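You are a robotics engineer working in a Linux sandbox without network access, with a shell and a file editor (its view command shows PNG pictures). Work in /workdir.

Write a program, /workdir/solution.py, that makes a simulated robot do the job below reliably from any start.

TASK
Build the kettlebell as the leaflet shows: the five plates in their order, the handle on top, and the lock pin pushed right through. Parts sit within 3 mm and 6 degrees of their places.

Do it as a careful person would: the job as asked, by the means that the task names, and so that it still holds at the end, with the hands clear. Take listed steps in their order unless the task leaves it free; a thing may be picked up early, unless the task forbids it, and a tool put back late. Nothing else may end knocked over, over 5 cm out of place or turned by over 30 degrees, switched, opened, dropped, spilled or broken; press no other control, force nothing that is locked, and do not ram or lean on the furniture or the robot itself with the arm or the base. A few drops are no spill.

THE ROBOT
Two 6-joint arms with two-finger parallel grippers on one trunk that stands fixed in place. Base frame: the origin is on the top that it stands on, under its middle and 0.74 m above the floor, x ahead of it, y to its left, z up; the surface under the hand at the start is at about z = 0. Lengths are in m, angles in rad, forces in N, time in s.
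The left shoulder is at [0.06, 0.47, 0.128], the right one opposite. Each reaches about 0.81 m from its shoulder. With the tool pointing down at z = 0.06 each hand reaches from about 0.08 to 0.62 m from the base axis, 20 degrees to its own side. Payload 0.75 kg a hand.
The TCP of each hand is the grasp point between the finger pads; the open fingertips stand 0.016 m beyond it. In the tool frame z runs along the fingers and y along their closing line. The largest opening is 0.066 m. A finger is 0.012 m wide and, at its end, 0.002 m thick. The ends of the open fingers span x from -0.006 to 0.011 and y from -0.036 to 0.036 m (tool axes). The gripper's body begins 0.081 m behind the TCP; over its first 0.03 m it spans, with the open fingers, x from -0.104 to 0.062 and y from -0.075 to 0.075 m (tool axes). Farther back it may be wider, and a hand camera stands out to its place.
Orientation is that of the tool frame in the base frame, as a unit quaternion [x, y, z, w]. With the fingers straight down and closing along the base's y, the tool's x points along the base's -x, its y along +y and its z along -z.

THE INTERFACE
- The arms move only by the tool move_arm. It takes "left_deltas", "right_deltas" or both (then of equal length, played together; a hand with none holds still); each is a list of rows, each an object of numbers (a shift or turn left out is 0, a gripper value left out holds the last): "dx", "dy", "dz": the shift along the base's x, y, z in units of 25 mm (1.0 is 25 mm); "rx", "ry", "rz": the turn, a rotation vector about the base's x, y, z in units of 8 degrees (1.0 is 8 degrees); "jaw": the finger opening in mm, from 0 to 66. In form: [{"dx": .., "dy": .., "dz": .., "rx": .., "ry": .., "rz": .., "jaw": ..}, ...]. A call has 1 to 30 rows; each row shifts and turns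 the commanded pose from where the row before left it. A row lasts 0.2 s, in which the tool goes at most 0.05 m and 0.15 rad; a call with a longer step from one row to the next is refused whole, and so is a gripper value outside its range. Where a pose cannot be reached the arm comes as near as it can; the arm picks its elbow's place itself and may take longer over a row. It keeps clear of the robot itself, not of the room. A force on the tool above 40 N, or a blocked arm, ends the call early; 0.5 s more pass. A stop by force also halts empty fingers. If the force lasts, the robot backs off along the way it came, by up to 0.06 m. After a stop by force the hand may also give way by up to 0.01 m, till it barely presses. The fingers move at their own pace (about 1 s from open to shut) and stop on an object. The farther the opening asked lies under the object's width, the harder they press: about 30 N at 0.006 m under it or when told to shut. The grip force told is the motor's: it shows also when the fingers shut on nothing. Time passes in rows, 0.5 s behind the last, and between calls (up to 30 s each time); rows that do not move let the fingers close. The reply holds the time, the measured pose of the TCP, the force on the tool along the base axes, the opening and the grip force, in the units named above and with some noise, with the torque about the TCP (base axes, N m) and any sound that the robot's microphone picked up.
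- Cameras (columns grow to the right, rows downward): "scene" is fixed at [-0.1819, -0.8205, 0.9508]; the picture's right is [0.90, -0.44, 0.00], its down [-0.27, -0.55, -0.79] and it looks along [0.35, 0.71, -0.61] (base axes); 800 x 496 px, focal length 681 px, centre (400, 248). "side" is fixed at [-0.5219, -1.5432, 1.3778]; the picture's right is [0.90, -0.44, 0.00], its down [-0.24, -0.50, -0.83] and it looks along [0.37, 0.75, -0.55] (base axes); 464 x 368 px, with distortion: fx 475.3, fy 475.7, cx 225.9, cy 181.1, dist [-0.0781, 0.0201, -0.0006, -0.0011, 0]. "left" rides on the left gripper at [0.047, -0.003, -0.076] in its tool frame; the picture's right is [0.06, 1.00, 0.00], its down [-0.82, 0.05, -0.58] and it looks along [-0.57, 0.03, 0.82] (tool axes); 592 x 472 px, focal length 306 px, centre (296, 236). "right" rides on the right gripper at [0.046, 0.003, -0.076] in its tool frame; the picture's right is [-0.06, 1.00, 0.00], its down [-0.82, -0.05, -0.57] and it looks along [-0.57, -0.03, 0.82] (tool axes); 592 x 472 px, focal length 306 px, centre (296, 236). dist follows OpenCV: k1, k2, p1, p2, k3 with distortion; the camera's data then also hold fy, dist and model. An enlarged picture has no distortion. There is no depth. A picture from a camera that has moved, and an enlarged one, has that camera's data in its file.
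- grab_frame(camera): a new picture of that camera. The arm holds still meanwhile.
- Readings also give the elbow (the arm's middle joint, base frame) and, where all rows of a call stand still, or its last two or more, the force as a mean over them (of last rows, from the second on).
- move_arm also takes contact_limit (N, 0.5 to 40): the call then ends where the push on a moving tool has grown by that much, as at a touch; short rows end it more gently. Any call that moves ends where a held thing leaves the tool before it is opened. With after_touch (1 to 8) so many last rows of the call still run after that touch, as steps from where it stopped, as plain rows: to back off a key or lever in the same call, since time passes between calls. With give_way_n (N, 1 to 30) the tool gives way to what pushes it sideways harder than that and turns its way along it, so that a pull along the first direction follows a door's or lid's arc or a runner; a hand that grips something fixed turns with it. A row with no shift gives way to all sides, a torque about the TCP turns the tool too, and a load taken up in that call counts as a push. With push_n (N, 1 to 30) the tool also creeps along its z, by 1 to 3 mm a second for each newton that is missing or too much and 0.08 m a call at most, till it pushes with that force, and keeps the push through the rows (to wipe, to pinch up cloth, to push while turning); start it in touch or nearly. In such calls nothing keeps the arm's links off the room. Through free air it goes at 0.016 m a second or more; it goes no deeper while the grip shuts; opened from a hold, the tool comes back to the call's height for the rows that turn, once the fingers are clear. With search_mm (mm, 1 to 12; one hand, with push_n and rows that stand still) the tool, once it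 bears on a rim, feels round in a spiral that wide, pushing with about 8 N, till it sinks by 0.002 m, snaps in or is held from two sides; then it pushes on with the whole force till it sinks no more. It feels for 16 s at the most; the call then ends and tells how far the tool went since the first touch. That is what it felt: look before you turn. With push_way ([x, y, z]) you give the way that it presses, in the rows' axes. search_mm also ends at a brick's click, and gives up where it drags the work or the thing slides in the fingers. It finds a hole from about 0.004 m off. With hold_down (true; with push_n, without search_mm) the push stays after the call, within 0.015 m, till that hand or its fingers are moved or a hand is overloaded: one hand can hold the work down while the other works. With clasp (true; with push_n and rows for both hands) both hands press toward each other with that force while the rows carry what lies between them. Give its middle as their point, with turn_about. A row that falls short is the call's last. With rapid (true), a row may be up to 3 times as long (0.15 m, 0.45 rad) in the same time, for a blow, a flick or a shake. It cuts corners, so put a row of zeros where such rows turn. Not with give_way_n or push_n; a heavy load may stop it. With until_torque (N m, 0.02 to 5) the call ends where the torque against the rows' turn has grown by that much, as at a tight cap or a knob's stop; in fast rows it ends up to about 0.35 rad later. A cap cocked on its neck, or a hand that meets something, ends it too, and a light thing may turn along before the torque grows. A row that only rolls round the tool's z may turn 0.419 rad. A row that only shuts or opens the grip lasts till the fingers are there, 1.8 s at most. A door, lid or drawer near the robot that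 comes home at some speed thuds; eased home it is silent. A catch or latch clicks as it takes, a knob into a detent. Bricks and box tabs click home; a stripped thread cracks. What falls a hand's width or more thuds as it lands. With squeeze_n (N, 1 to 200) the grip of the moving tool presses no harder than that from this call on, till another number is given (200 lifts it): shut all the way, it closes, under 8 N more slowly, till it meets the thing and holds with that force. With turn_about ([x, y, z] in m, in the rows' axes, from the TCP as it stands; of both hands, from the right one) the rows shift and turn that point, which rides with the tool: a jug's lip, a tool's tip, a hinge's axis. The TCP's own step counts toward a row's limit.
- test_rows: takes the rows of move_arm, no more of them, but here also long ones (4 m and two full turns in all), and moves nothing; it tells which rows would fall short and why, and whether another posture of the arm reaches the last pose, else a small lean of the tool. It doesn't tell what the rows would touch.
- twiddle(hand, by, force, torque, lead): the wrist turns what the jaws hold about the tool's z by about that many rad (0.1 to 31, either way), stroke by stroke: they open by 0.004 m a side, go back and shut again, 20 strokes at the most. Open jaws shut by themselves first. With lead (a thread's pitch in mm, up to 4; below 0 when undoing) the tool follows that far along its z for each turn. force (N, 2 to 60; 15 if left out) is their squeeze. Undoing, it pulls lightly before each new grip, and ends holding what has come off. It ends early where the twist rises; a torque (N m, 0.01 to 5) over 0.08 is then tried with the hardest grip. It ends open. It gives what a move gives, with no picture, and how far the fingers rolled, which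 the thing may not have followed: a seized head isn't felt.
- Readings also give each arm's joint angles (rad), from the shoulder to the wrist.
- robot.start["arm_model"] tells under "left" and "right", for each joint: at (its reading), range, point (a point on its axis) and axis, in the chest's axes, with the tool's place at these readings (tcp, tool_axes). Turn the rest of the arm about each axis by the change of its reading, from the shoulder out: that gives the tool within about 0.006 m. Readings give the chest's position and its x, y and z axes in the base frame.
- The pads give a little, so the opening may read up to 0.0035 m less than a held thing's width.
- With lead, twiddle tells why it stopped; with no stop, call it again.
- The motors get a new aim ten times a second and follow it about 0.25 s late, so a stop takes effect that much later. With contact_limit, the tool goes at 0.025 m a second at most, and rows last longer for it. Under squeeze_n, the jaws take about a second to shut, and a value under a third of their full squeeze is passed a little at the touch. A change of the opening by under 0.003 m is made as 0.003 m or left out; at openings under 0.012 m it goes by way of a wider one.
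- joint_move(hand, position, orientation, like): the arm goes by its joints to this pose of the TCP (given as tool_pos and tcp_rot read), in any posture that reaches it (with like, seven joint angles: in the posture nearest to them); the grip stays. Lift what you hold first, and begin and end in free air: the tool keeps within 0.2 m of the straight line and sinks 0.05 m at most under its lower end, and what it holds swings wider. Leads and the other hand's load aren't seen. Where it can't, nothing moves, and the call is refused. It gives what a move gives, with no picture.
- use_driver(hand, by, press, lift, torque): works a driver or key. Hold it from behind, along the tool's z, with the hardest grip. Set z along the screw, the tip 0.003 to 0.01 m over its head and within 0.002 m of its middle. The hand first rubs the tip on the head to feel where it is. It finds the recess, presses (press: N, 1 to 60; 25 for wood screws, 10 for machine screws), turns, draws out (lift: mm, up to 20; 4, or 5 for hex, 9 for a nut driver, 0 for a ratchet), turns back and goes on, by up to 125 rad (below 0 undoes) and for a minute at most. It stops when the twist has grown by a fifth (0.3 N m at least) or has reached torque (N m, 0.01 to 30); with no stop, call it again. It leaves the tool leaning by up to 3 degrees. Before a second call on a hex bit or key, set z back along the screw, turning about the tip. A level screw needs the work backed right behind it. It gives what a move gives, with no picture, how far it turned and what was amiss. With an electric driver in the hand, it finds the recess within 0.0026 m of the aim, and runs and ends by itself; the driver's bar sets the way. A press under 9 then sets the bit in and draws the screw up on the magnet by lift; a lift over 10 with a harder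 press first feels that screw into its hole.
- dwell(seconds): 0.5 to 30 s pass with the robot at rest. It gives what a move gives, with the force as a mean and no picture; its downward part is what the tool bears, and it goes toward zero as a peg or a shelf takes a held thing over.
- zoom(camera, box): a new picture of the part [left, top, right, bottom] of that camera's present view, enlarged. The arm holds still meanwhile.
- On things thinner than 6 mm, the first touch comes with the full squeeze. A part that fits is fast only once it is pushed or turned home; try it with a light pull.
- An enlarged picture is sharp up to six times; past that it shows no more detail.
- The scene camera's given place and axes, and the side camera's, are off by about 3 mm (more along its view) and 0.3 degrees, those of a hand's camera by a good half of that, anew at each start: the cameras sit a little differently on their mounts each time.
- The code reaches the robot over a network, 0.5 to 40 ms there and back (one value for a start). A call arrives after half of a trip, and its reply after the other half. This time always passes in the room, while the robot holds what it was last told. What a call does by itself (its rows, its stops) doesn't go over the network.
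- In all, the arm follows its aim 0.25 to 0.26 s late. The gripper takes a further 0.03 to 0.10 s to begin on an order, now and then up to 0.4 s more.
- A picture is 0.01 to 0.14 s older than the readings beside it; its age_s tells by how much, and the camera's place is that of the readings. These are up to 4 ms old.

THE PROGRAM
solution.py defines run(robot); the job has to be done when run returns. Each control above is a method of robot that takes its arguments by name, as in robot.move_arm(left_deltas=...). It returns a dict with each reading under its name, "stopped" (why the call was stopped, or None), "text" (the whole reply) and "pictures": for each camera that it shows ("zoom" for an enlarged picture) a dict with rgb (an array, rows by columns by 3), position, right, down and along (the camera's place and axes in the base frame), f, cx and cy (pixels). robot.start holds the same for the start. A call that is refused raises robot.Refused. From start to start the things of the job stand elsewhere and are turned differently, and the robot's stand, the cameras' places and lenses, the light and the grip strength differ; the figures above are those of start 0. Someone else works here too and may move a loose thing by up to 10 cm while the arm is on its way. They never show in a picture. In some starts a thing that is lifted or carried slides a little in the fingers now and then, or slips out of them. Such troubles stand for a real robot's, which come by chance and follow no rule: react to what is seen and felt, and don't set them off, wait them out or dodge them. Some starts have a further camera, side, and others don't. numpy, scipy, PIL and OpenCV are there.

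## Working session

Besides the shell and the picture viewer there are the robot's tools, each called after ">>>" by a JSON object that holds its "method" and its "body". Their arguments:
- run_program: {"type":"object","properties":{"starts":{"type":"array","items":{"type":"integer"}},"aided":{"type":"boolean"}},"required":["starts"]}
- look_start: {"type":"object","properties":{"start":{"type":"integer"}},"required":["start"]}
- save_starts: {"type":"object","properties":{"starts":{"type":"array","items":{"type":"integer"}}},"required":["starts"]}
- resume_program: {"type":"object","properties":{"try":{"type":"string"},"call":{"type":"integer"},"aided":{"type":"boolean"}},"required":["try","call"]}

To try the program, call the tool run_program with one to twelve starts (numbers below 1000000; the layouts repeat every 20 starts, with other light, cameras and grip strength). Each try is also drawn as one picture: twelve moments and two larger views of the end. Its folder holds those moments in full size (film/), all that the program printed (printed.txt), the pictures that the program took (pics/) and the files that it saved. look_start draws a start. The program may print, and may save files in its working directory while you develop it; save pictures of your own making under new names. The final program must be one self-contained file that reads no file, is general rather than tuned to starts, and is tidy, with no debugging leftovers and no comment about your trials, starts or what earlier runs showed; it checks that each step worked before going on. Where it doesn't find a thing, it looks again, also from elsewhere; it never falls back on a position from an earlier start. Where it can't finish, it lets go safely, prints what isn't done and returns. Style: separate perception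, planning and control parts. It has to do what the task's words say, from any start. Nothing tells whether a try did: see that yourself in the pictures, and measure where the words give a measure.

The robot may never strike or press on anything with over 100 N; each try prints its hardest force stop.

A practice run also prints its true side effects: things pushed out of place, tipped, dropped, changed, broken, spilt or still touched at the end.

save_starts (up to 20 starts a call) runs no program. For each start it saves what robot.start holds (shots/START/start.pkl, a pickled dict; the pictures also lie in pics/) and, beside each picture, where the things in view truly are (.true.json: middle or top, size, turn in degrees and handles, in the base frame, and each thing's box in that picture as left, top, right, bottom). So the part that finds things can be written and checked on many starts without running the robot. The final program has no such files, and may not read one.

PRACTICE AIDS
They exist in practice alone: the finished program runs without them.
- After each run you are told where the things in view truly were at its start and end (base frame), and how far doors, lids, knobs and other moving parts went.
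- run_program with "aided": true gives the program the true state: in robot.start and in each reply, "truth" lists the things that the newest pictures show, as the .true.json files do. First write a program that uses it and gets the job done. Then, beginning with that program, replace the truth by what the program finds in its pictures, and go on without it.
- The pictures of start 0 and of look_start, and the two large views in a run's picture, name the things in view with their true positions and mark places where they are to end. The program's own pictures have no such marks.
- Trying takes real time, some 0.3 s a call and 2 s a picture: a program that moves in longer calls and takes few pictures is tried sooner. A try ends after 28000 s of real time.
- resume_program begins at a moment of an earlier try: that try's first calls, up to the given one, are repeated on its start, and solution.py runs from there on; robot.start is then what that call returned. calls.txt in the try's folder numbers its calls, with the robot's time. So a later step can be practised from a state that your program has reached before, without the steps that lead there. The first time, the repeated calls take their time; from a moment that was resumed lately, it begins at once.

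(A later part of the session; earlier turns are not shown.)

>>> {"method": "run_program", "body": {"starts": [0], "aided": true}}

```text
start 0: the program ran to its end; ended at 10 s after 13 calls; force stops 0; side effects: none; picture: runs/003_start0/film.png
truly, at the start (base frame, m): teal weight plate middle [0.207, 0.142, 0.007], turned -44.0 degrees; yellow weight plate middle [0.327, -0.07, 0.007], turned -118.0 degrees; red weight plate middle [0.49, 0.383, 0.007], turned -165.0 degrees; yellow weight plate middle [0.229, 0.35, 0.007], turned 178.0 degrees; teal weight plate middle [0.165, 0.0, 0.007], turned 24.0 degrees; kettlebell handle middle [0.477, -0.054, 0.06], turned -100.0 degrees; lock pin middle [0.332, -0.2, 0.021], turned -90.0 degrees; kettlebell base middle [0.346, 0.13, 0.058], turned -90.0 degrees; leaflet middle [0.694, 0.149, 0.133], turned -89.0 degrees
truly, at the end (base frame, m): teal weight plate middle [0.207, 0.142, 0.007], turned -44.0 degrees; yellow weight plate middle [0.327, -0.07, 0.007], turned -118.0 degrees; red weight plate middle [0.49, 0.383, 0.007], turned -165.0 degrees; yellow weight plate middle [0.229, 0.35, 0.007], turned 178.0 degrees; teal weight plate middle [0.165, 0.0, 0.007], turned 24.0 degrees; kettlebell handle middle [0.477, -0.054, 0.06], turned -100.0 degrees; lock pin middle [0.332, -0.2, 0.021], turned -90.0 degrees; kettlebell base middle [0.346, 0.13, 0.058], turned -90.0 degrees; leaflet middle [0.694, 0.149, 0.133], turned -89.0 degrees
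l's z of", 'chest position', 'chest axes', 'truth', 'pictures']
t: 8.5
left_tool_pos: [0.253, 0.1278, 0.1155]
left_tcp_rot: [0.001, 0.984, 0.008, 0.176]
left_contact_force: [3.0, -7.2, 0.2]
left_torque: [0.18, 0.07, 0.05]
left_grip_width: 0.0659
left_grasp_force: 0.0
left_joint angles: [1.227, 0.105, 0.0, 1.868, -0.382, 1.091, 1.389]
left_elbow: [0.0911, 0.3851, 0.4201]
right_tool_pos: [0.3269, -0.2029, 0.1096]
right_tcp_rot: [0.0, 1.0, 0.007, 0.009]
right_contact_force: [1.7, 1.2, 3.3]
right_torque: [-0.09, 0.19, -0.03]
right_grip_width: 0.0659
right_grasp_force: 0.0
right_joint angles: [0.787, 0.117, 0.0, 1.829, -0.002, 1.175, 0.785]
right_elbow: [0.1261, -0.4031, 0.4189]
right joints allow a turn about the tool's z of: [2.269, -3.84]
chest position: [-0.0, -0.0001, 0.1281]
chest axes: [[1.0, 0.0, 0.0], [0.0, 1.0, 0.0], [0.0, 0.0, 1.0]]
[] ['stopped', 'text', 't', 'left_tool_pos', 'left_tcp_rot', 'left_contact_force', 'left_torque', 'left_grip_width', 'left_grasp_force', 'left_joint angles', 'left_elbow', 'right_tool_pos', 'right_tcp_rot', 'right_contact_force', 'right_torque', 'right_grip_width', 'right_grasp_force', 'right_joint angles', 'right_elbow', "right joints allow a turn about the tool's z of", 'chest position', 'chest axes', 'truth', 'pictures']
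t: 10.2
left_tool_pos: [0.2529, 0.1281, 0.1155]
left_tcp_rot: [0.002, 0.984, 0.008, 0.176]
left_contact_force: [3.1, -5.2, 0.2]
left_torque: [0.13, 0.09, 0.07]
left_grip_width: 0.0659
left_grasp_force: 0.1
left_joint angles: [1.227, 0.105, 0.0, 1.869, -0.384, 1.091, 1.389]
left_elbow: [0.09, 0.385, 0.4199]
right_tool_pos: [0.3574, -0.0576, 0.0926]
right_tcp_rot: [-0.001, 0.978, -0.004, 0.21]
right_contact_force: [-3.4, -7.4, -2.2]
right_torque: [0.15, -0.01, 0.06]
right_grip_width: 0.0659
right_grasp_force: 0.1
right_joint angles: [1.091, 0.445, 0.0, 1.459, -0.431, 1.079, 1.264]
right_elbow: [0.144, -0.3081, 0.3731]
right joints allow a turn about the tool's z of: [1.745, -4.189]
chest position: [-0.0, -0.0001, 0.1281]
chest axes: [[1.0, 0.0, 0.0], [0.0, 1.0, 0.0], [0.0, 0.0, 1.0]]
[] ['stopped', 'text', 't', 'left_tool_pos', 'left_tcp_rot', 'left_contact_force', 'left_torque', 'left_grip_width', 'left_grasp_force', 'left_joint angles', 'left_elbow', 'right_tool_pos', 'right_tcp_rot', 'right_contact_force', 'right_torque', 'right_grip_width', 'right_grasp_force', 'right_joint angles', 'right_elbow', "right joints allow a turn about the tool's z of", 'chest position', 'chest axes', 'truth', 'pictures']
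```

```bash
cd /workdir; ls -R runs/003_start0; cat runs/003_start0/calls.txt | cut -c1-200; grep -v "^\(left\|right\|chest\|\[\]\)" runs/003_start0/printed.txt | cut -c1-600
```

```text
runs/003_start0:
calls.txt
film
film.png
pics
printed.txt
solution.py

runs/003_start0/film:
00_0s.png
01_0s.png
02_0s.png
03_6s.png
04_6s.png
05_6s.png
06_6s.png
07_6s.png
08_6s.png
09_10s.png
10_10s.png
11_10s.png

runs/003_start0/pics:
000_left.json
000_left.png
000_right.json
000_right.png
000_scene.json
000_scene.png
000_side.json
000_side.png
003_left.json
003_left.png
004_zoom.json
004_zoom.png
005_zoom.json
005_zoom.png
008_zoom.json
008_zoom.png
010_zoom.json
010_zoom.png
012_zoom.json
012_zoom.png
013_zoom.json
013_zoom.png
014_zoom.json
014_zoom.png
1 2.5 s move_arm
2 4.2 s move_arm
3 4.2 s grab_frame
4 4.3 s zoom
5 4.3 s zoom
6 6.5 s move_arm
7 6.5 s zoom
8 8.5 s move_arm
9 8.5 s zoom
10 10.2 s move_arm
11 10.2 s zoom
12 10.3 s zoom
13 10.3 s zoom
t: 2.5
t: 4.2
taken
1.48 times; it has an f, cx and cy of its own {'position': array([0.3483, 0.15  , 0.3344]), 'right': array([-0.0544,  0.9984, -0.0162]), 'down': array([0.5752, 0.0446, 0.8168]), 'along': array([ 0.8162,  0.035 , -0.5767]), 'f': 452.0, 'cx': 290.1, 'cy': 348.1, 'age_s': 0.041, 'rgb': (472, 592, 3)}
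t: 6.5
t: 8.5
t: 10.2
```

View /workdir/runs/003_start0/pics/003_left.png

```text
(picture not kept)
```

View /workdir/runs/003_start0/pics/005_zoom.png

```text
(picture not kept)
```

```bash
cd /workdir/runs/003_start0/pics; python3 -c "
import cv2,numpy as np
a=[cv2.imread(f) for f in ['008_zoom.png','010_zoom.png','012_zoom.png','013_zoom.png','014_zoom.png','004_zoom.png']]
print([x.shape for x in a])
a=[cv2.resize(x,(int(x.shape[1]*472/x.shape[0]),472)) for x in a]
r1=np.hstack(a[:3]); r2=np.hstack(a[3:]); w=max(r1.shape[1],r2.shape[1])
p=lambda r:np.pad(r,((0,0),(0,w-r.shape[1]),(0,0)))
cv2.imwrite('/tmp/a.png',np.vstack([p(r1),p(r2)]))"
```

```text
[(472, 592, 3), (472, 592, 3), (472, 592, 3), (496, 800, 3), (496, 800, 3), (472, 592, 3)]
```

View /tmp/a.png

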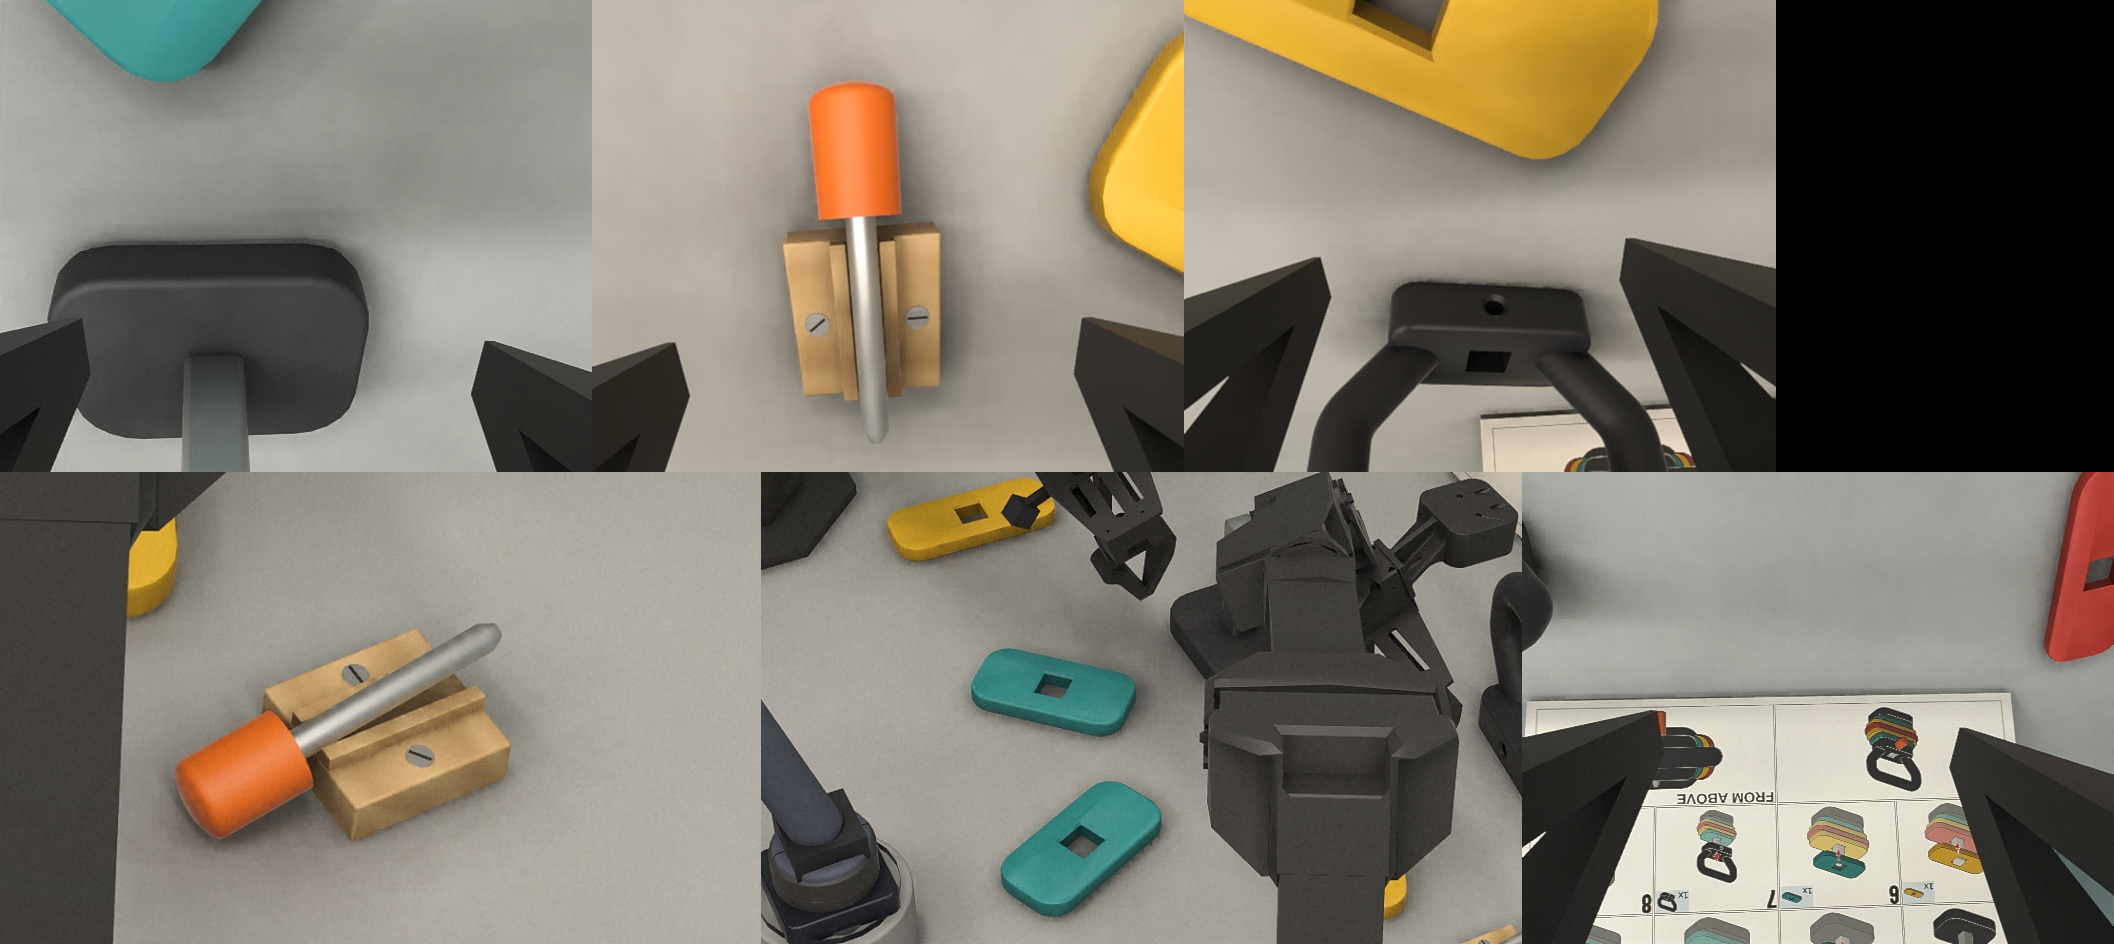

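```bash
cd /workdir; mkdir -p dev; cat > dev/probe_head.py <<'E'
import numpy as np, cv2, pickle, os, sys
from scipy.spatial.transform import Rotation as Rot
LOG=[]
def rec(tag,r):
    d={k:v for k,v in r.items() if k not in('text',)}
    LOG.append((tag,d)); return r
def row(d,rv,jaw=None):
    r=dict(zip(['dx','dy','dz','rx','ry','rz'],[float(x) for x in list(np.array(d)/0.025)+list(np.degrees(rv)/8)]))
    if jaw is not None: r['jaw']=jaw
    return r
def show(r,hand,tag=''):
    print(tag,r['t'],r['stopped'],r[hand+'_tool_pos'],r[hand+'_tcp_rot'],r[hand+'_contact_force'],r[hand+'_grip_width'],r[hand+'_grasp_force'],r[hand+'_joint angles'])
def goto(robot, st, hand, p, R=None, step=0.03, **kw):
    p0=np.array(st[hand+'_tool_pos']); R0=Rot.from_quat(st[hand+'_tcp_rot'])
    d=np.array(p)-p0; rv=np.zeros(3) if R is None else (R*R0.inv()).as_rotvec()
    n=int(max(1,np.ceil(np.linalg.norm(d)/step),np.ceil(np.linalg.norm(rv)/0.12)))
    r=rec('move',robot.move_arm(**{hand+'_deltas':[row(d/n,rv/n)]*n},**kw))
    show(r,hand,'goto %s'%np.round(p,4))
    return r
DOWN=Rot.from_quat([0,1,0,0])
def ori(yaw=0,pitch=0): return Rot.from_euler('z',yaw,degrees=True)*Rot.from_euler('y',-pitch,degrees=True)*DOWN
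def proj(pic,P):
    d=np.array(P)-pic['position']; z=d@pic['along']
    return np.array([pic['cx']+pic['f']*(d@pic['right'])/z,pic['cy']+pic['f']*(d@pic['down'])/z]),z
def zoom_at(robot,pic,cam,P,size):
    (u,v),z=proj(pic,P); h,w=pic['rgb'].shape[:2]; hh=min(h/2,size/2*pic['f']/z); hw=hh*w/h
    u=np.clip(u,hw,w-hw); v=np.clip(v,hh,h-hh)
    return rec('zoom '+cam,robot.zoom(camera=cam,box=[int(u-hw),int(v-hh),int(u+hw),int(v+hh)]))
def save(): pickle.dump(LOG,open('log.pkl','wb'))
E
cat dev/probe_head.py > solution.py; cat >> solution.py <<'E'
def run(robot):
    print(os.getcwd(), os.path.exists('/workdir/dev'), sys.path)
    st=rec('start',robot.start)
    T={}
    for t in st['truth']: T.setdefault(t['name'],t)
    print(st['truth'])
    base=np.array(T['kettlebell base']['centre']); hd=np.array(T['kettlebell handle']['centre']); pin=np.array(T['lock pin']['centre'])
    st=goto(robot,st,'right',[0.3,-0.45,0.25],DOWN)
    st=goto(robot,st,'left',[0.3,0.45,0.25],DOWN)
    for i in range(4):
        st=robot.move_arm(left_deltas=[row([0,0,0],[0,0,0])]*2); show(st,'left','zero')
    for i in range(6):
        st=robot.move_arm(left_deltas=[row([0.001,0,0],[0,0,0])]); show(st,'left','+1mm x')
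    for i in range(6):
        st=robot.move_arm(left_deltas=[row([-0.001,0,0],[0,0,0])]); show(st,'left','-1mm x')
    for i in range(6):
        st=robot.move_arm(left_deltas=[row([0,0.001,0],[0,0,0])]); show(st,'left','+1mm y')
    for i in range(6):
        st=robot.move_arm(left_deltas=[row([0,-0.001,0],[0,0,0])]); show(st,'left','-1mm y')
    for i in range(6):
        st=robot.move_arm(left_deltas=[row([0,0,0.001],[0,0,0])]); show(st,'left','+1mm z')
    for i in range(6):
        st=robot.move_arm(left_deltas=[row([0,0,-0.001],[0,0,0])]); show(st,'left','-1mm z')
    pic=robot.start['pictures']['scene']
    zoom_at(robot,pic,'scene',base,0.16)
    zoom_at(robot,pic,'scene',base+[0,0,0.04],0.06)
    zoom_at(robot,pic,'scene',hd,0.2)
    zoom_at(robot,pic,'scene',pin,0.1)
    zoom_at(robot,pic,'scene',T['yellow weight plate']['centre'],0.12)
    if 'leaflet' in T:
        lf=np.array(T['leaflet']['centre'])
        zoom_at(robot,pic,'scene',lf+[-0.03,0,0],0.36)
        zoom_at(robot,pic,'scene',lf+[-0.06,-0.1,-0.05],0.18)
    save()
E
```

```text
(no output)
```

>>> {"method": "run_program", "body": {"starts": [9,2,4], "aided": true}}

```text
start 9: the program ran to its end; ended at 34 s after 49 calls; force stops 0; side effects: none; picture: runs/004_start9/film.png
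truly, at the start (base frame, m): teal weight plate middle [0.095, 0.227, 0.007], turned 102.0 degrees; yellow weight plate middle [0.325, -0.065, 0.007], turned -96.0 degrees; red weight plate middle [0.468, 0.298, 0.007], turned -9.0 degrees; yellow weight plate middle [0.307, 0.368, 0.007], turned -98.0 degrees; teal weight plate middle [0.141, -0.041, 0.007], turned 146.0 degrees; kettlebell handle middle [0.487, -0.126, 0.06], turned 87.0 degrees; lock pin middle [0.332, -0.2, 0.021], turned -90.0 degrees; kettlebell base middle [0.346, 0.13, 0.058], turned -90.0 degrees; leaflet middle [0.663, 0.261, 0.133], turned -88.0 degrees
truly, at the end (base frame, m): teal weight plate middle [0.095, 0.227, 0.007], turned 102.0 degrees; yellow weight plate middle [0.325, -0.065, 0.007], turned -96.0 degrees; red weight plate middle [0.468, 0.298, 0.007], turned -9.0 degrees; yellow weight plate middle [0.307, 0.368, 0.007], turned -98.0 degrees; teal weight plate middle [0.141, -0.041, 0.007], turned 146.0 degrees; kettlebell handle middle [0.487, -0.126, 0.06], turned 87.0 degrees; lock pin middle [0.332, -0.2, 0.021], turned -90.0 degrees; kettlebell base middle [0.346, 0.13, 0.058], turned -90.0 degrees; leaflet middle [0.663, 0.261, 0.133], turned -88.0 degrees
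.649, 0.054]
-1mm y 22.8 None [0.3007, 0.4559, 0.2513] [0.0, 1.0, -0.002, -0.002] [3.5, -0.6, 0.6] 0.066 0.0 [0.056, -0.386, 0.0, 1.88, 0.003, 1.649, 0.054]
-1mm y 23.5 None [0.3006, 0.454, 0.2511] [0.001, 1.0, -0.002, -0.002] [2.4, 0.2, -0.3] 0.066 0.1 [0.065, -0.386, 0.0, 1.88, 0.003, 1.649, 0.063]
-1mm y 24.2 None [0.3002, 0.4532, 0.2512] [0.001, 1.0, -0.002, -0.002] [0.7, 1.3, -2.0] 0.066 0.1 [0.066, -0.386, 0.0, 1.88, 0.003, 1.651, 0.066]
-1mm y 24.9 None [0.3001, 0.4526, 0.2515] [0.001, 1.0, -0.002, -0.002] [3.2, 0.4, 0.1] 0.066 0.0 [0.07, -0.386, 0.0, 1.88, 0.003, 1.651, 0.068]
-1mm y 25.6 None [0.2998, 0.4513, 0.2512] [0.001, 1.0, -0.002, -0.002] [2.4, 1.2, 1.4] 0.066 0.1 [0.075, -0.386, 0.0, 1.881, 0.003, 1.651, 0.073]
+1mm z 26.4 None [0.2998, 0.4513, 0.2512] [0.001, 1.0, -0.002, -0.002] [2.1, 0.7, -0.8] 0.066 0.1 [0.075, -0.386, 0.0, 1.881, 0.003, 1.651, 0.073]
+1mm z 27.1 None [0.2998, 0.4513, 0.2513] [0.001, 1.0, -0.002, -0.002] [0.4, 0.0, -2.4] 0.066 0.0 [0.075, -0.386, 0.0, 1.881, 0.003, 1.651, 0.073]
+1mm z 27.8 None [0.2993, 0.4511, 0.2513] [0.001, 1.0, -0.002, -0.004] [1.5, 0.6, -2.5] 0.066 0.1 [0.075, -0.386, 0.0, 1.88, 0.003, 1.655, 0.073]
+1mm z 28.5 None [0.2985, 0.4512, 0.2516] [0.001, 1.0, -0.001, -0.004] [0.1, 0.3, -4.1] 0.066 0.1 [0.075, -0.386, 0.0, 1.88, 0.003, 1.658, 0.073]
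+1mm z 29.2 None [0.2985, 0.4513, 0.2519] [0.001, 1.0, -0.001, -0.004] [-0.8, 0.0, -4.1] 0.066 0.0 [0.075, -0.386, 0.0, 1.88, 0.003, 1.658, 0.073]
+1mm z 29.9 None [0.2984, 0.4512, 0.2529] [0.001, 1.0, -0.001, -0.005] [-1.3, -0.4, -4.8] 0.066 0.1 [0.075, -0.386, 0.0, 1.876, 0.003, 1.663, 0.073]
-1mm z 30.6 None [0.2985, 0.4512, 0.2532] [0.001, 1.0, -0.001, -0.004] [-1.7, 1.0, -5.0] 0.066 0.1 [0.075, -0.386, 0.0, 1.876, 0.003, 1.663, 0.073]
-1mm z 31.4 None [0.2985, 0.4512, 0.2533] [0.001, 1.0, -0.002, -0.004] [0.0, 0.3, -1.0] 0.066 0.1 [0.075, -0.387, 0.0, 1.874, 0.003, 1.663, 0.073]
-1mm z 32.1 None [0.2987, 0.4511, 0.2534] [0.001, 1.0, -0.002, -0.004] [-0.6, 0.5, 1.2] 0.066 0.1 [0.075, -0.387, 0.0, 1.874, 0.003, 1.662, 0.073]
-1mm z 32.8 None [0.2998, 0.4507, 0.2533] [0.001, 1.0, -0.002, -0.001] [4.4, 0.2, 4.3] 0.066 0.1 [0.077, -0.387, 0.0, 1.874, 0.003, 1.656, 0.075]
-1mm z 33.5 None [0.2998, 0.4507, 0.2532] [0.001, 1.0, -0.002, -0.001] [3.8, 1.5, 4.1] 0.066 0.1 [0.077, -0.387, 0.0, 1.876, 0.003, 1.656, 0.075]
-1mm z 34.2 None [0.2996, 0.4509, 0.2519] [0.001, 1.0, -0.002, -0.002] [4.2, -0.1, 3.6] 0.066 0.1 [0.077, -0.387, 0.0, 1.88, 0.003, 1.653, 0.075]

start 2: the program ran to its end; ended at 36 s after 49 calls; force stops 0; side effects: none; picture: runs/004_start2/film.png
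truly, at the start (base frame, m): teal weight plate middle [0.047, 0.135, 0.007], turned 100.0 degrees; yellow weight plate middle [0.303, -0.211, 0.007], turned -75.0 degrees; red weight plate middle [0.399, 0.073, 0.007], turned 100.0 degrees; yellow weight plate middle [0.303, 0.221, 0.007], turned -86.0 degrees; teal weight plate middle [0.177, -0.099, 0.007], turned 57.0 degrees; kettlebell handle middle [0.459, -0.111, 0.06], turned 59.0 degrees; lock pin middle [0.282, -0.35, 0.021], turned -90.0 degrees; kettlebell base middle [0.296, -0.02, 0.058], turned -90.0 degrees; leaflet middle [0.645, 0.04, 0.133], turned -90.0 degrees
truly, at the end (base frame, m): teal weight plate middle [0.047, 0.135, 0.007], turned 100.0 degrees; yellow weight plate middle [0.303, -0.211, 0.007], turned -75.0 degrees; red weight plate middle [0.399, 0.073, 0.007], turned 100.0 degrees; yellow weight plate middle [0.303, 0.221, 0.007], turned -86.0 degrees; teal weight plate middle [0.177, -0.099, 0.007], turned 57.0 degrees; kettlebell handle middle [0.459, -0.111, 0.06], turned 59.0 degrees; lock pin middle [0.282, -0.35, 0.021], turned -90.0 degrees
None [0.3005, 0.4563, 0.2559] [-0.002, 1.0, -0.008, 0.0] [2.3, 0.0, -0.2] 0.0659 0.1 [0.044, -0.386, 0.0, 1.866, 0.016, 1.662, 0.047]
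-1mm y 24.6 None [0.3004, 0.4558, 0.2559] [-0.002, 1.0, -0.008, 0.0] [4.0, 0.3, 2.7] 0.0659 0.0 [0.045, -0.386, 0.0, 1.866, 0.016, 1.662, 0.049]
-1mm y 25.4 None [0.3004, 0.4539, 0.2558] [-0.001, 1.0, -0.008, 0.0] [3.0, -1.3, 2.2] 0.0659 0.0 [0.054, -0.387, 0.0, 1.868, 0.016, 1.662, 0.058]
-1mm y 26.1 None [0.3003, 0.4538, 0.2557] [-0.001, 1.0, -0.008, 0.0] [4.0, 0.3, 1.8] 0.0659 0.0 [0.054, -0.387, 0.0, 1.868, 0.016, 1.662, 0.058]
-1mm y 26.9 None [0.2999, 0.4529, 0.2557] [-0.001, 1.0, -0.008, -0.001] [2.0, 0.4, 1.5] 0.0659 0.1 [0.058, -0.387, 0.0, 1.868, 0.016, 1.662, 0.061]
+1mm z 27.6 None [0.2998, 0.4521, 0.2558] [-0.001, 1.0, -0.008, -0.001] [1.8, 0.0, -1.0] 0.0659 0.1 [0.061, -0.387, 0.0, 1.868, 0.016, 1.662, 0.063]
+1mm z 28.4 None [0.2993, 0.4522, 0.2557] [-0.001, 1.0, -0.008, -0.002] [-0.3, 0.4, -3.9] 0.0659 0.0 [0.061, -0.387, 0.0, 1.868, 0.016, 1.665, 0.063]
+1mm z 29.1 None [0.2988, 0.4521, 0.2559] [-0.001, 1.0, -0.008, -0.004] [-0.9, -0.4, -3.6] 0.0659 0.0 [0.061, -0.387, 0.0, 1.868, 0.016, 1.669, 0.063]
+1mm z 29.9 None [0.2985, 0.4515, 0.2572] [-0.001, 1.0, -0.008, -0.004] [-0.8, 1.0, -4.6] 0.0659 0.0 [0.065, -0.387, 0.0, 1.862, 0.016, 1.674, 0.066]
+1mm z 30.6 None [0.299, 0.4511, 0.2585] [-0.001, 1.0, -0.008, -0.002] [-3.2, 0.5, -4.2] 0.0659 0.1 [0.065, -0.387, 0.0, 1.859, 0.016, 1.674, 0.066]
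+1mm z 31.4 None [0.2985, 0.4516, 0.2595] [-0.001, 1.0, -0.008, -0.003] [-2.0, -0.8, -5.0] 0.0659 0.0 [0.065, -0.387, 0.0, 1.857, 0.016, 1.677, 0.066]
-1mm z 32.1 None [0.2986, 0.4516, 0.2598] [-0.001, 1.0, -0.008, -0.002] [-0.4, -0.6, -1.9] 0.0659 0.0 [0.065, -0.387, 0.0, 1.855, 0.016, 1.677, 0.066]
-1mm z 32.8 None [0.2986, 0.4516, 0.2599] [-0.001, 1.0, -0.008, -0.002] [0.7, 0.4, -0.7] 0.0659 0.1 [0.065, -0.387, 0.0, 1.855, 0.016, 1.677, 0.066]
-1mm z 33.6 None [0.2987, 0.4516, 0.26] [-0.001, 1.0, -0.008, -0.002] [2.5, 0.2, 1.3] 0.0659 0.0 [0.065, -0.387, 0.0, 1.855, 0.016, 1.677, 0.066]
-1mm z 34.3 None [0.2993, 0.4512, 0.2595] [-0.001, 1.0, -0.008, 0.0] [2.6, 0.4, 3.4] 0.0659 0.0 [0.065, -0.387, 0.0, 1.855, 0.016, 1.674, 0.066]
-1mm z 35.1 None [0.2995, 0.4514, 0.2586] [-0.001, 1.0, -0.008, 0.0] [4.0, -1.1, 4.4] 0.0659 0.1 [0.065, -0.389, 0.0, 1.859, 0.016, 1.67, 0.066]
-1mm z 35.8 None [0.2995, 0.4515, 0.2575] [-0.001, 1.0, -0.008, 0.0] [3.0, -0.6, 4.1] 0.0659 0.0 [0.065, -0.389, 0.0, 1.862, 0.016, 1.667, 0.066]

start 4: the program ran to its end; ended at 35 s after 47 calls; force stops 0; side effects: none; picture: runs/004_start4/film.png
truly, at the start (base frame, m): teal weight plate middle [0.203, 0.376, 0.007], turned 179.0 degrees; yellow weight plate middle [0.457, 0.007, 0.007], turned -29.0 degrees; red weight plate middle [0.463, 0.363, 0.007], turned -111.0 degrees; yellow weight plate middle [0.325, 0.345, 0.007], turned -101.0 degrees; teal weight plate middle [0.211, -0.062, 0.007], turned -112.0 degrees; kettlebell handle middle [0.438, -0.121, 0.06], turned 178.0 degrees; lock pin middle [0.332, -0.2, 0.021], turned -90.0 degrees; kettlebell base middle [0.346, 0.13, 0.058], turned -90.0 degrees
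truly, at the end (base frame, m): teal weight plate middle [0.203, 0.376, 0.007], turned 179.0 degrees; yellow weight plate middle [0.457, 0.007, 0.007], turned -29.0 degrees; red weight plate middle [0.463, 0.363, 0.007], turned -111.0 degrees; yellow weight plate middle [0.325, 0.345, 0.007], turned -101.0 degrees; teal weight plate middle [0.211, -0.062, 0.007], turned -112.0 degrees; kettlebell handle middle [0.438, -0.121, 0.06], turned 178.0 degrees; lock pin middle [0.332, -0.2, 0.021], turned -90.0 degrees; kettlebell base middle [0.346, 0.13, 0.058], turned -90.0 degrees
, 1.649, 0.051]
-1mm y 23.1 None [0.3004, 0.4567, 0.2483] [-0.002, 1.0, -0.004, -0.007] [3.4, 0.3, 2.7] 0.066 0.1 [0.049, -0.38, 0.0, 1.887, 0.009, 1.649, 0.051]
-1mm y 23.9 None [0.3005, 0.455, 0.2484] [-0.002, 1.0, -0.004, -0.007] [2.7, 1.0, 0.2] 0.066 0.0 [0.056, -0.38, 0.0, 1.887, 0.009, 1.649, 0.059]
-1mm y 24.6 None [0.3001, 0.4541, 0.2483] [-0.001, 1.0, -0.004, -0.007] [3.0, 0.4, 1.8] 0.066 0.0 [0.059, -0.38, 0.0, 1.887, 0.009, 1.649, 0.061]
-1mm y 25.3 None [0.3002, 0.4534, 0.2482] [-0.001, 1.0, -0.004, -0.007] [4.1, 0.8, 1.0] 0.066 0.1 [0.063, -0.38, 0.0, 1.887, 0.009, 1.649, 0.065]
-1mm y 26.0 None [0.2999, 0.4528, 0.2483] [-0.001, 1.0, -0.004, -0.007] [2.4, 0.8, 0.5] 0.066 0.0 [0.065, -0.38, 0.0, 1.887, 0.009, 1.649, 0.066]
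+1mm z 26.7 None [0.2996, 0.4526, 0.2484] [-0.001, 1.0, -0.004, -0.007] [-0.4, 1.5, -2.7] 0.066 0.0 [0.066, -0.38, 0.0, 1.887, 0.009, 1.651, 0.068]
+1mm z 27.4 None [0.299, 0.4526, 0.2486] [-0.001, 1.0, -0.003, -0.009] [0.8, 0.0, -4.0] 0.066 0.0 [0.066, -0.38, 0.0, 1.887, 0.009, 1.655, 0.068]
+1mm z 28.1 None [0.2985, 0.4521, 0.2493] [-0.001, 1.0, -0.004, -0.01] [0.3, 1.0, -4.2] 0.066 0.1 [0.068, -0.38, 0.0, 1.883, 0.009, 1.658, 0.07]
+1mm z 28.9 None [0.2986, 0.4521, 0.2496] [-0.001, 1.0, -0.004, -0.01] [-1.0, -0.5, -3.4] 0.066 0.0 [0.068, -0.38, 0.0, 1.883, 0.009, 1.658, 0.07]
+1mm z 29.6 None [0.2987, 0.4522, 0.251] [-0.001, 1.0, -0.003, -0.008] [-0.8, 0.6, -4.2] 0.066 0.0 [0.068, -0.38, 0.0, 1.878, 0.009, 1.662, 0.07]
+1mm z 30.3 None [0.2991, 0.4523, 0.2519] [-0.001, 1.0, -0.003, -0.008] [-2.0, 0.8, -5.0] 0.066 0.1 [0.068, -0.382, 0.0, 1.876, 0.009, 1.662, 0.07]
-1mm z 31.0 None [0.2992, 0.4523, 0.2521] [-0.001, 1.0, -0.003, -0.007] [-1.6, 0.4, -3.1] 0.066 0.1 [0.068, -0.382, 0.0, 1.876, 0.009, 1.663, 0.07]
-1mm z 31.7 None [0.2992, 0.452, 0.2522] [-0.001, 1.0, -0.003, -0.007] [3.0, 0.5, 1.0] 0.066 0.0 [0.068, -0.382, 0.0, 1.876, 0.009, 1.662, 0.072]
-1mm z 32.4 None [0.2997, 0.4516, 0.252] [-0.001, 1.0, -0.003, -0.006] [3.2, 0.4, 2.5] 0.066 0.0 [0.07, -0.382, 0.0, 1.876, 0.009, 1.66, 0.072]
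-1mm z 33.1 None [0.3001, 0.4515, 0.2516] [-0.001, 1.0, -0.004, -0.004] [3.9, 0.1, 3.4] 0.066 0.0 [0.07, -0.382, 0.0, 1.876, 0.009, 1.656, 0.072]
-1mm z 33.8 None [0.2999, 0.4516, 0.2499] [-0.001, 1.0, -0.004, -0.005] [3.6, -1.3, 3.7] 0.066 0.1 [0.07, -0.382, 0.0, 1.883, 0.009, 1.651, 0.072]
-1mm z 34.5 None [0.3, 0.4513, 0.2493] [-0.001, 1.0, -0.004, -0.005] [3.9, -0.2, 3.0] 0.066 0.0 [0.07, -0.382, 0.0, 1.885, 0.009, 1.649, 0.072]
```

```bash
cd /workdir; head -12 runs/004_start9/printed.txt | cut -c1-330; ls runs/004_start9; cat > dev/mont.py <<'E'
import cv2,numpy as np,sys
def mont(ims,cols,h=400,out='/tmp/a.png'):
    ims=[cv2.imread(f) if isinstance(f,str) else f for f in ims]
    ims=[cv2.resize(x,(int(x.shape[1]*h/x.shape[0]),h),interpolation=cv2.INTER_AREA) for x in ims]
    rows=[np.hstack(ims[i:i+cols]) for i in range(0,len(ims),cols)]
    w=max(r.shape[1] for r in rows)
    cv2.imwrite(out,np.vstack([np.pad(r,((0,0),(0,w-r.shape[1]),(0,0))) for r in rows]))
if __name__=='__main__':
    mont(sys.argv[3:],int(sys.argv[1]),int(sys.argv[2]))
E
python3 dev/mont.py 3 420 runs/004_start9/pics/04[3-9]_zoom.png runs/004_start2/pics/04[35]_zoom.png; ls runs/004_start9/pics | grep png
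```

```text
[{'name': 'teal weight plate', 'centre': [0.095, 0.227, 0.007], 'size': [0.112, 0.056, 0.013], 'yaw': 102.0, 'tilt': 0, 'foot_top_z': [0.0, 0.013]}, {'name': 'yellow weight plate', 'centre': [0.325, -0.065, 0.007], 'size': [0.128, 0.056, 0.013], 'yaw': -96.0, 'tilt': 0, 'foot_top_z': [0.0, 0.013]}, {'name': 'red weight plate', '
goto [ 0.3  -0.45  0.25] 3.2 None [0.3046, -0.4499, 0.2569] [0.0, 1.0, 0.006, -0.003] [6.2, 0.7, 2.2] 0.066 0.0 [0.072, -0.368, 0.0, 1.848, 0.012, 1.667, 0.072]
goto [0.3  0.45 0.25] 4.9 None [0.2992, 0.4479, 0.2511] [0.001, 1.0, -0.001, -0.004] [4.9, -1.0, 3.9] 0.066 0.1 [0.091, -0.386, 0.0, 1.881, 0.002, 1.653, 0.089]
zero 5.8 None [0.2984, 0.4489, 0.251] [0.0, 1.0, -0.001, -0.004] [5.0, -1.7, 3.6] 0.066 0.2 [0.086, -0.387, 0.0, 1.883, 0.002, 1.653, 0.086]
zero 6.7 None [0.2983, 0.4489, 0.2509] [0.0, 1.0, -0.001, -0.004] [4.0, -1.4, 3.2] 0.066 0.1 [0.086, -0.387, 0.0, 1.885, 0.002, 1.653, 0.086]
zero 7.6 None [0.2982, 0.449, 0.2508] [0.0, 1.0, -0.001, -0.004] [5.1, -0.6, 3.0] 0.066 0.0 [0.086, -0.389, 0.0, 1.885, 0.002, 1.653, 0.084]
zero 8.5 None [0.2981, 0.449, 0.2507] [0.0, 1.0, -0.001, -0.004] [4.1, -0.2, 2.0] 0.066 0.1 [0.086, -0.389, 0.0, 1.885, 0.002, 1.653, 0.084]
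+1mm x 9.2 None [0.2981, 0.4491, 0.2507] [0.0, 1.0, -0.001, -0.004] [1.0, 0.4, 0.6] 0.066 0.0 [0.086, -0.389, 0.0, 1.885, 0.002, 1.653, 0.084]
+1mm x 10.0 None [0.2987, 0.449, 0.2507] [0.0, 1.0, -0.001, -0.002] [-0.7, 0.2, -1.1] 0.066 0.2 [0.086, -0.389, 0.0, 1.885, 0.002, 1.649, 0.084]
+1mm x 10.7 None [0.2989, 0.4494, 0.2508] [0.0, 1.0, -0.001, -0.002] [-3.1, -0.9, -1.6] 0.066 0.1 [0.084, -0.389, 0.0, 1.885, 0.002, 1.649, 0.084]
+1mm x 11.4 None [0.2989, 0.4495, 0.2509] [0.0, 1.0, -0.001, -0.001] [-4.4, -0.1, -2.7] 0.066 0.0 [0.084, -0.389, 0.0, 1.885, 0.002, 1.649, 0.084]
calls.txt
film
film.png
log.pkl
pics
printed.txt
solution.py
000_left.png
000_right.png
000_scene.png
000_side.png
049_zoom.png
050_zoom.png
051_zoom.png
052_zoom.png
053_zoom.png
054_zoom.png
055_zoom.png[ WARN:0@0.023] global loadsave.cpp:275 findDecoder imread_('runs/004_start2/pics/04[35]_zoom.png'): can't open/read file: check file path/integrity
Traceback (most recent call last):
  File "/workdir/dev/mont.py", line 9, in <module>
    mont(sys.argv[3:],int(sys.argv[1]),int(sys.argv[2]))
    ~~~~^^^^^^^^^^^^^^^^^^^^^^^^^^^^^^^^^^^^^^^^^^^^^^^^
  File "/workdir/dev/mont.py", line 4, in mont
    ims=[cv2.resize(x,(int(x.shape[1]*h/x.shape[0]),h),interpolation=cv2.INTER_AREA) for x in ims]
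                           ^^^^^^^
AttributeError: 'NoneType' object has no attribute 'shape'
```

View /tmp/a.png

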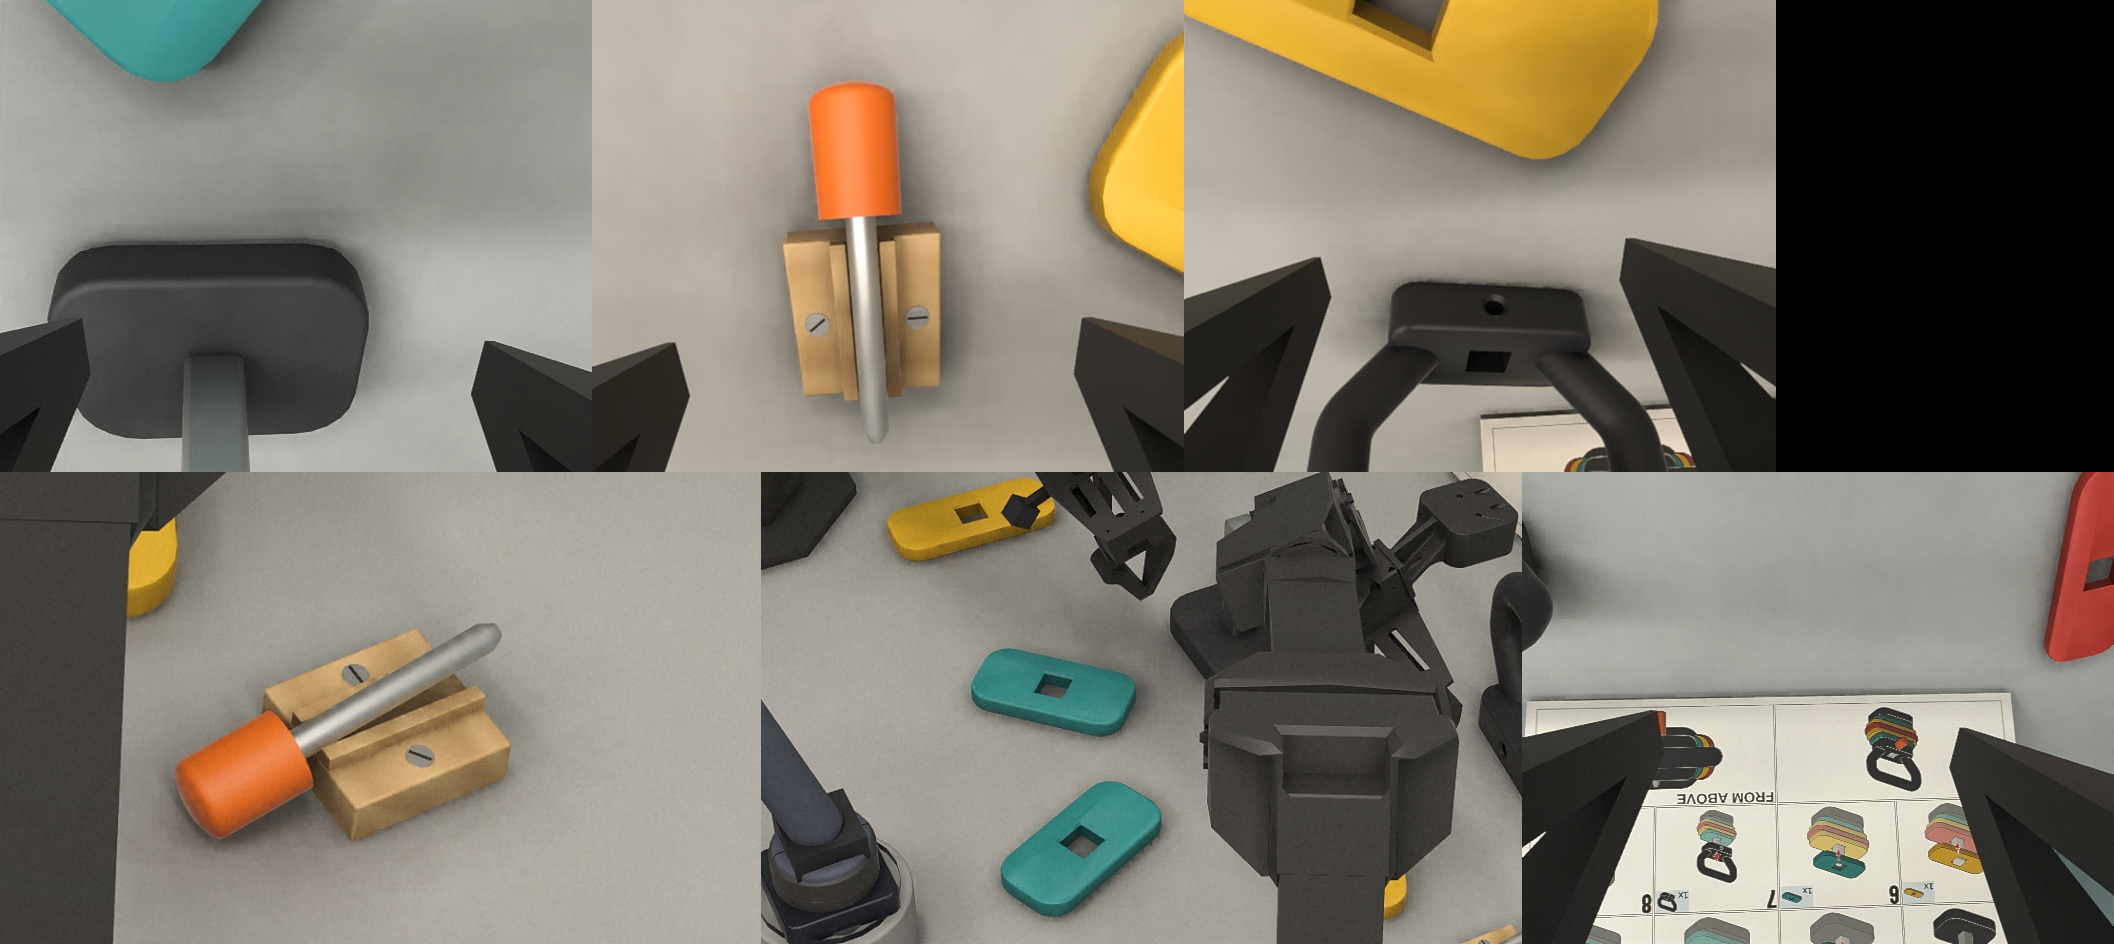

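```bash
cd /workdir; python3 dev/mont.py 3 420 runs/004_start9/pics/0{49,50,51,52,53,54,55}_zoom.png runs/004_start2/pics/0{49,51}_zoom.png
```

```text
(no output)
```

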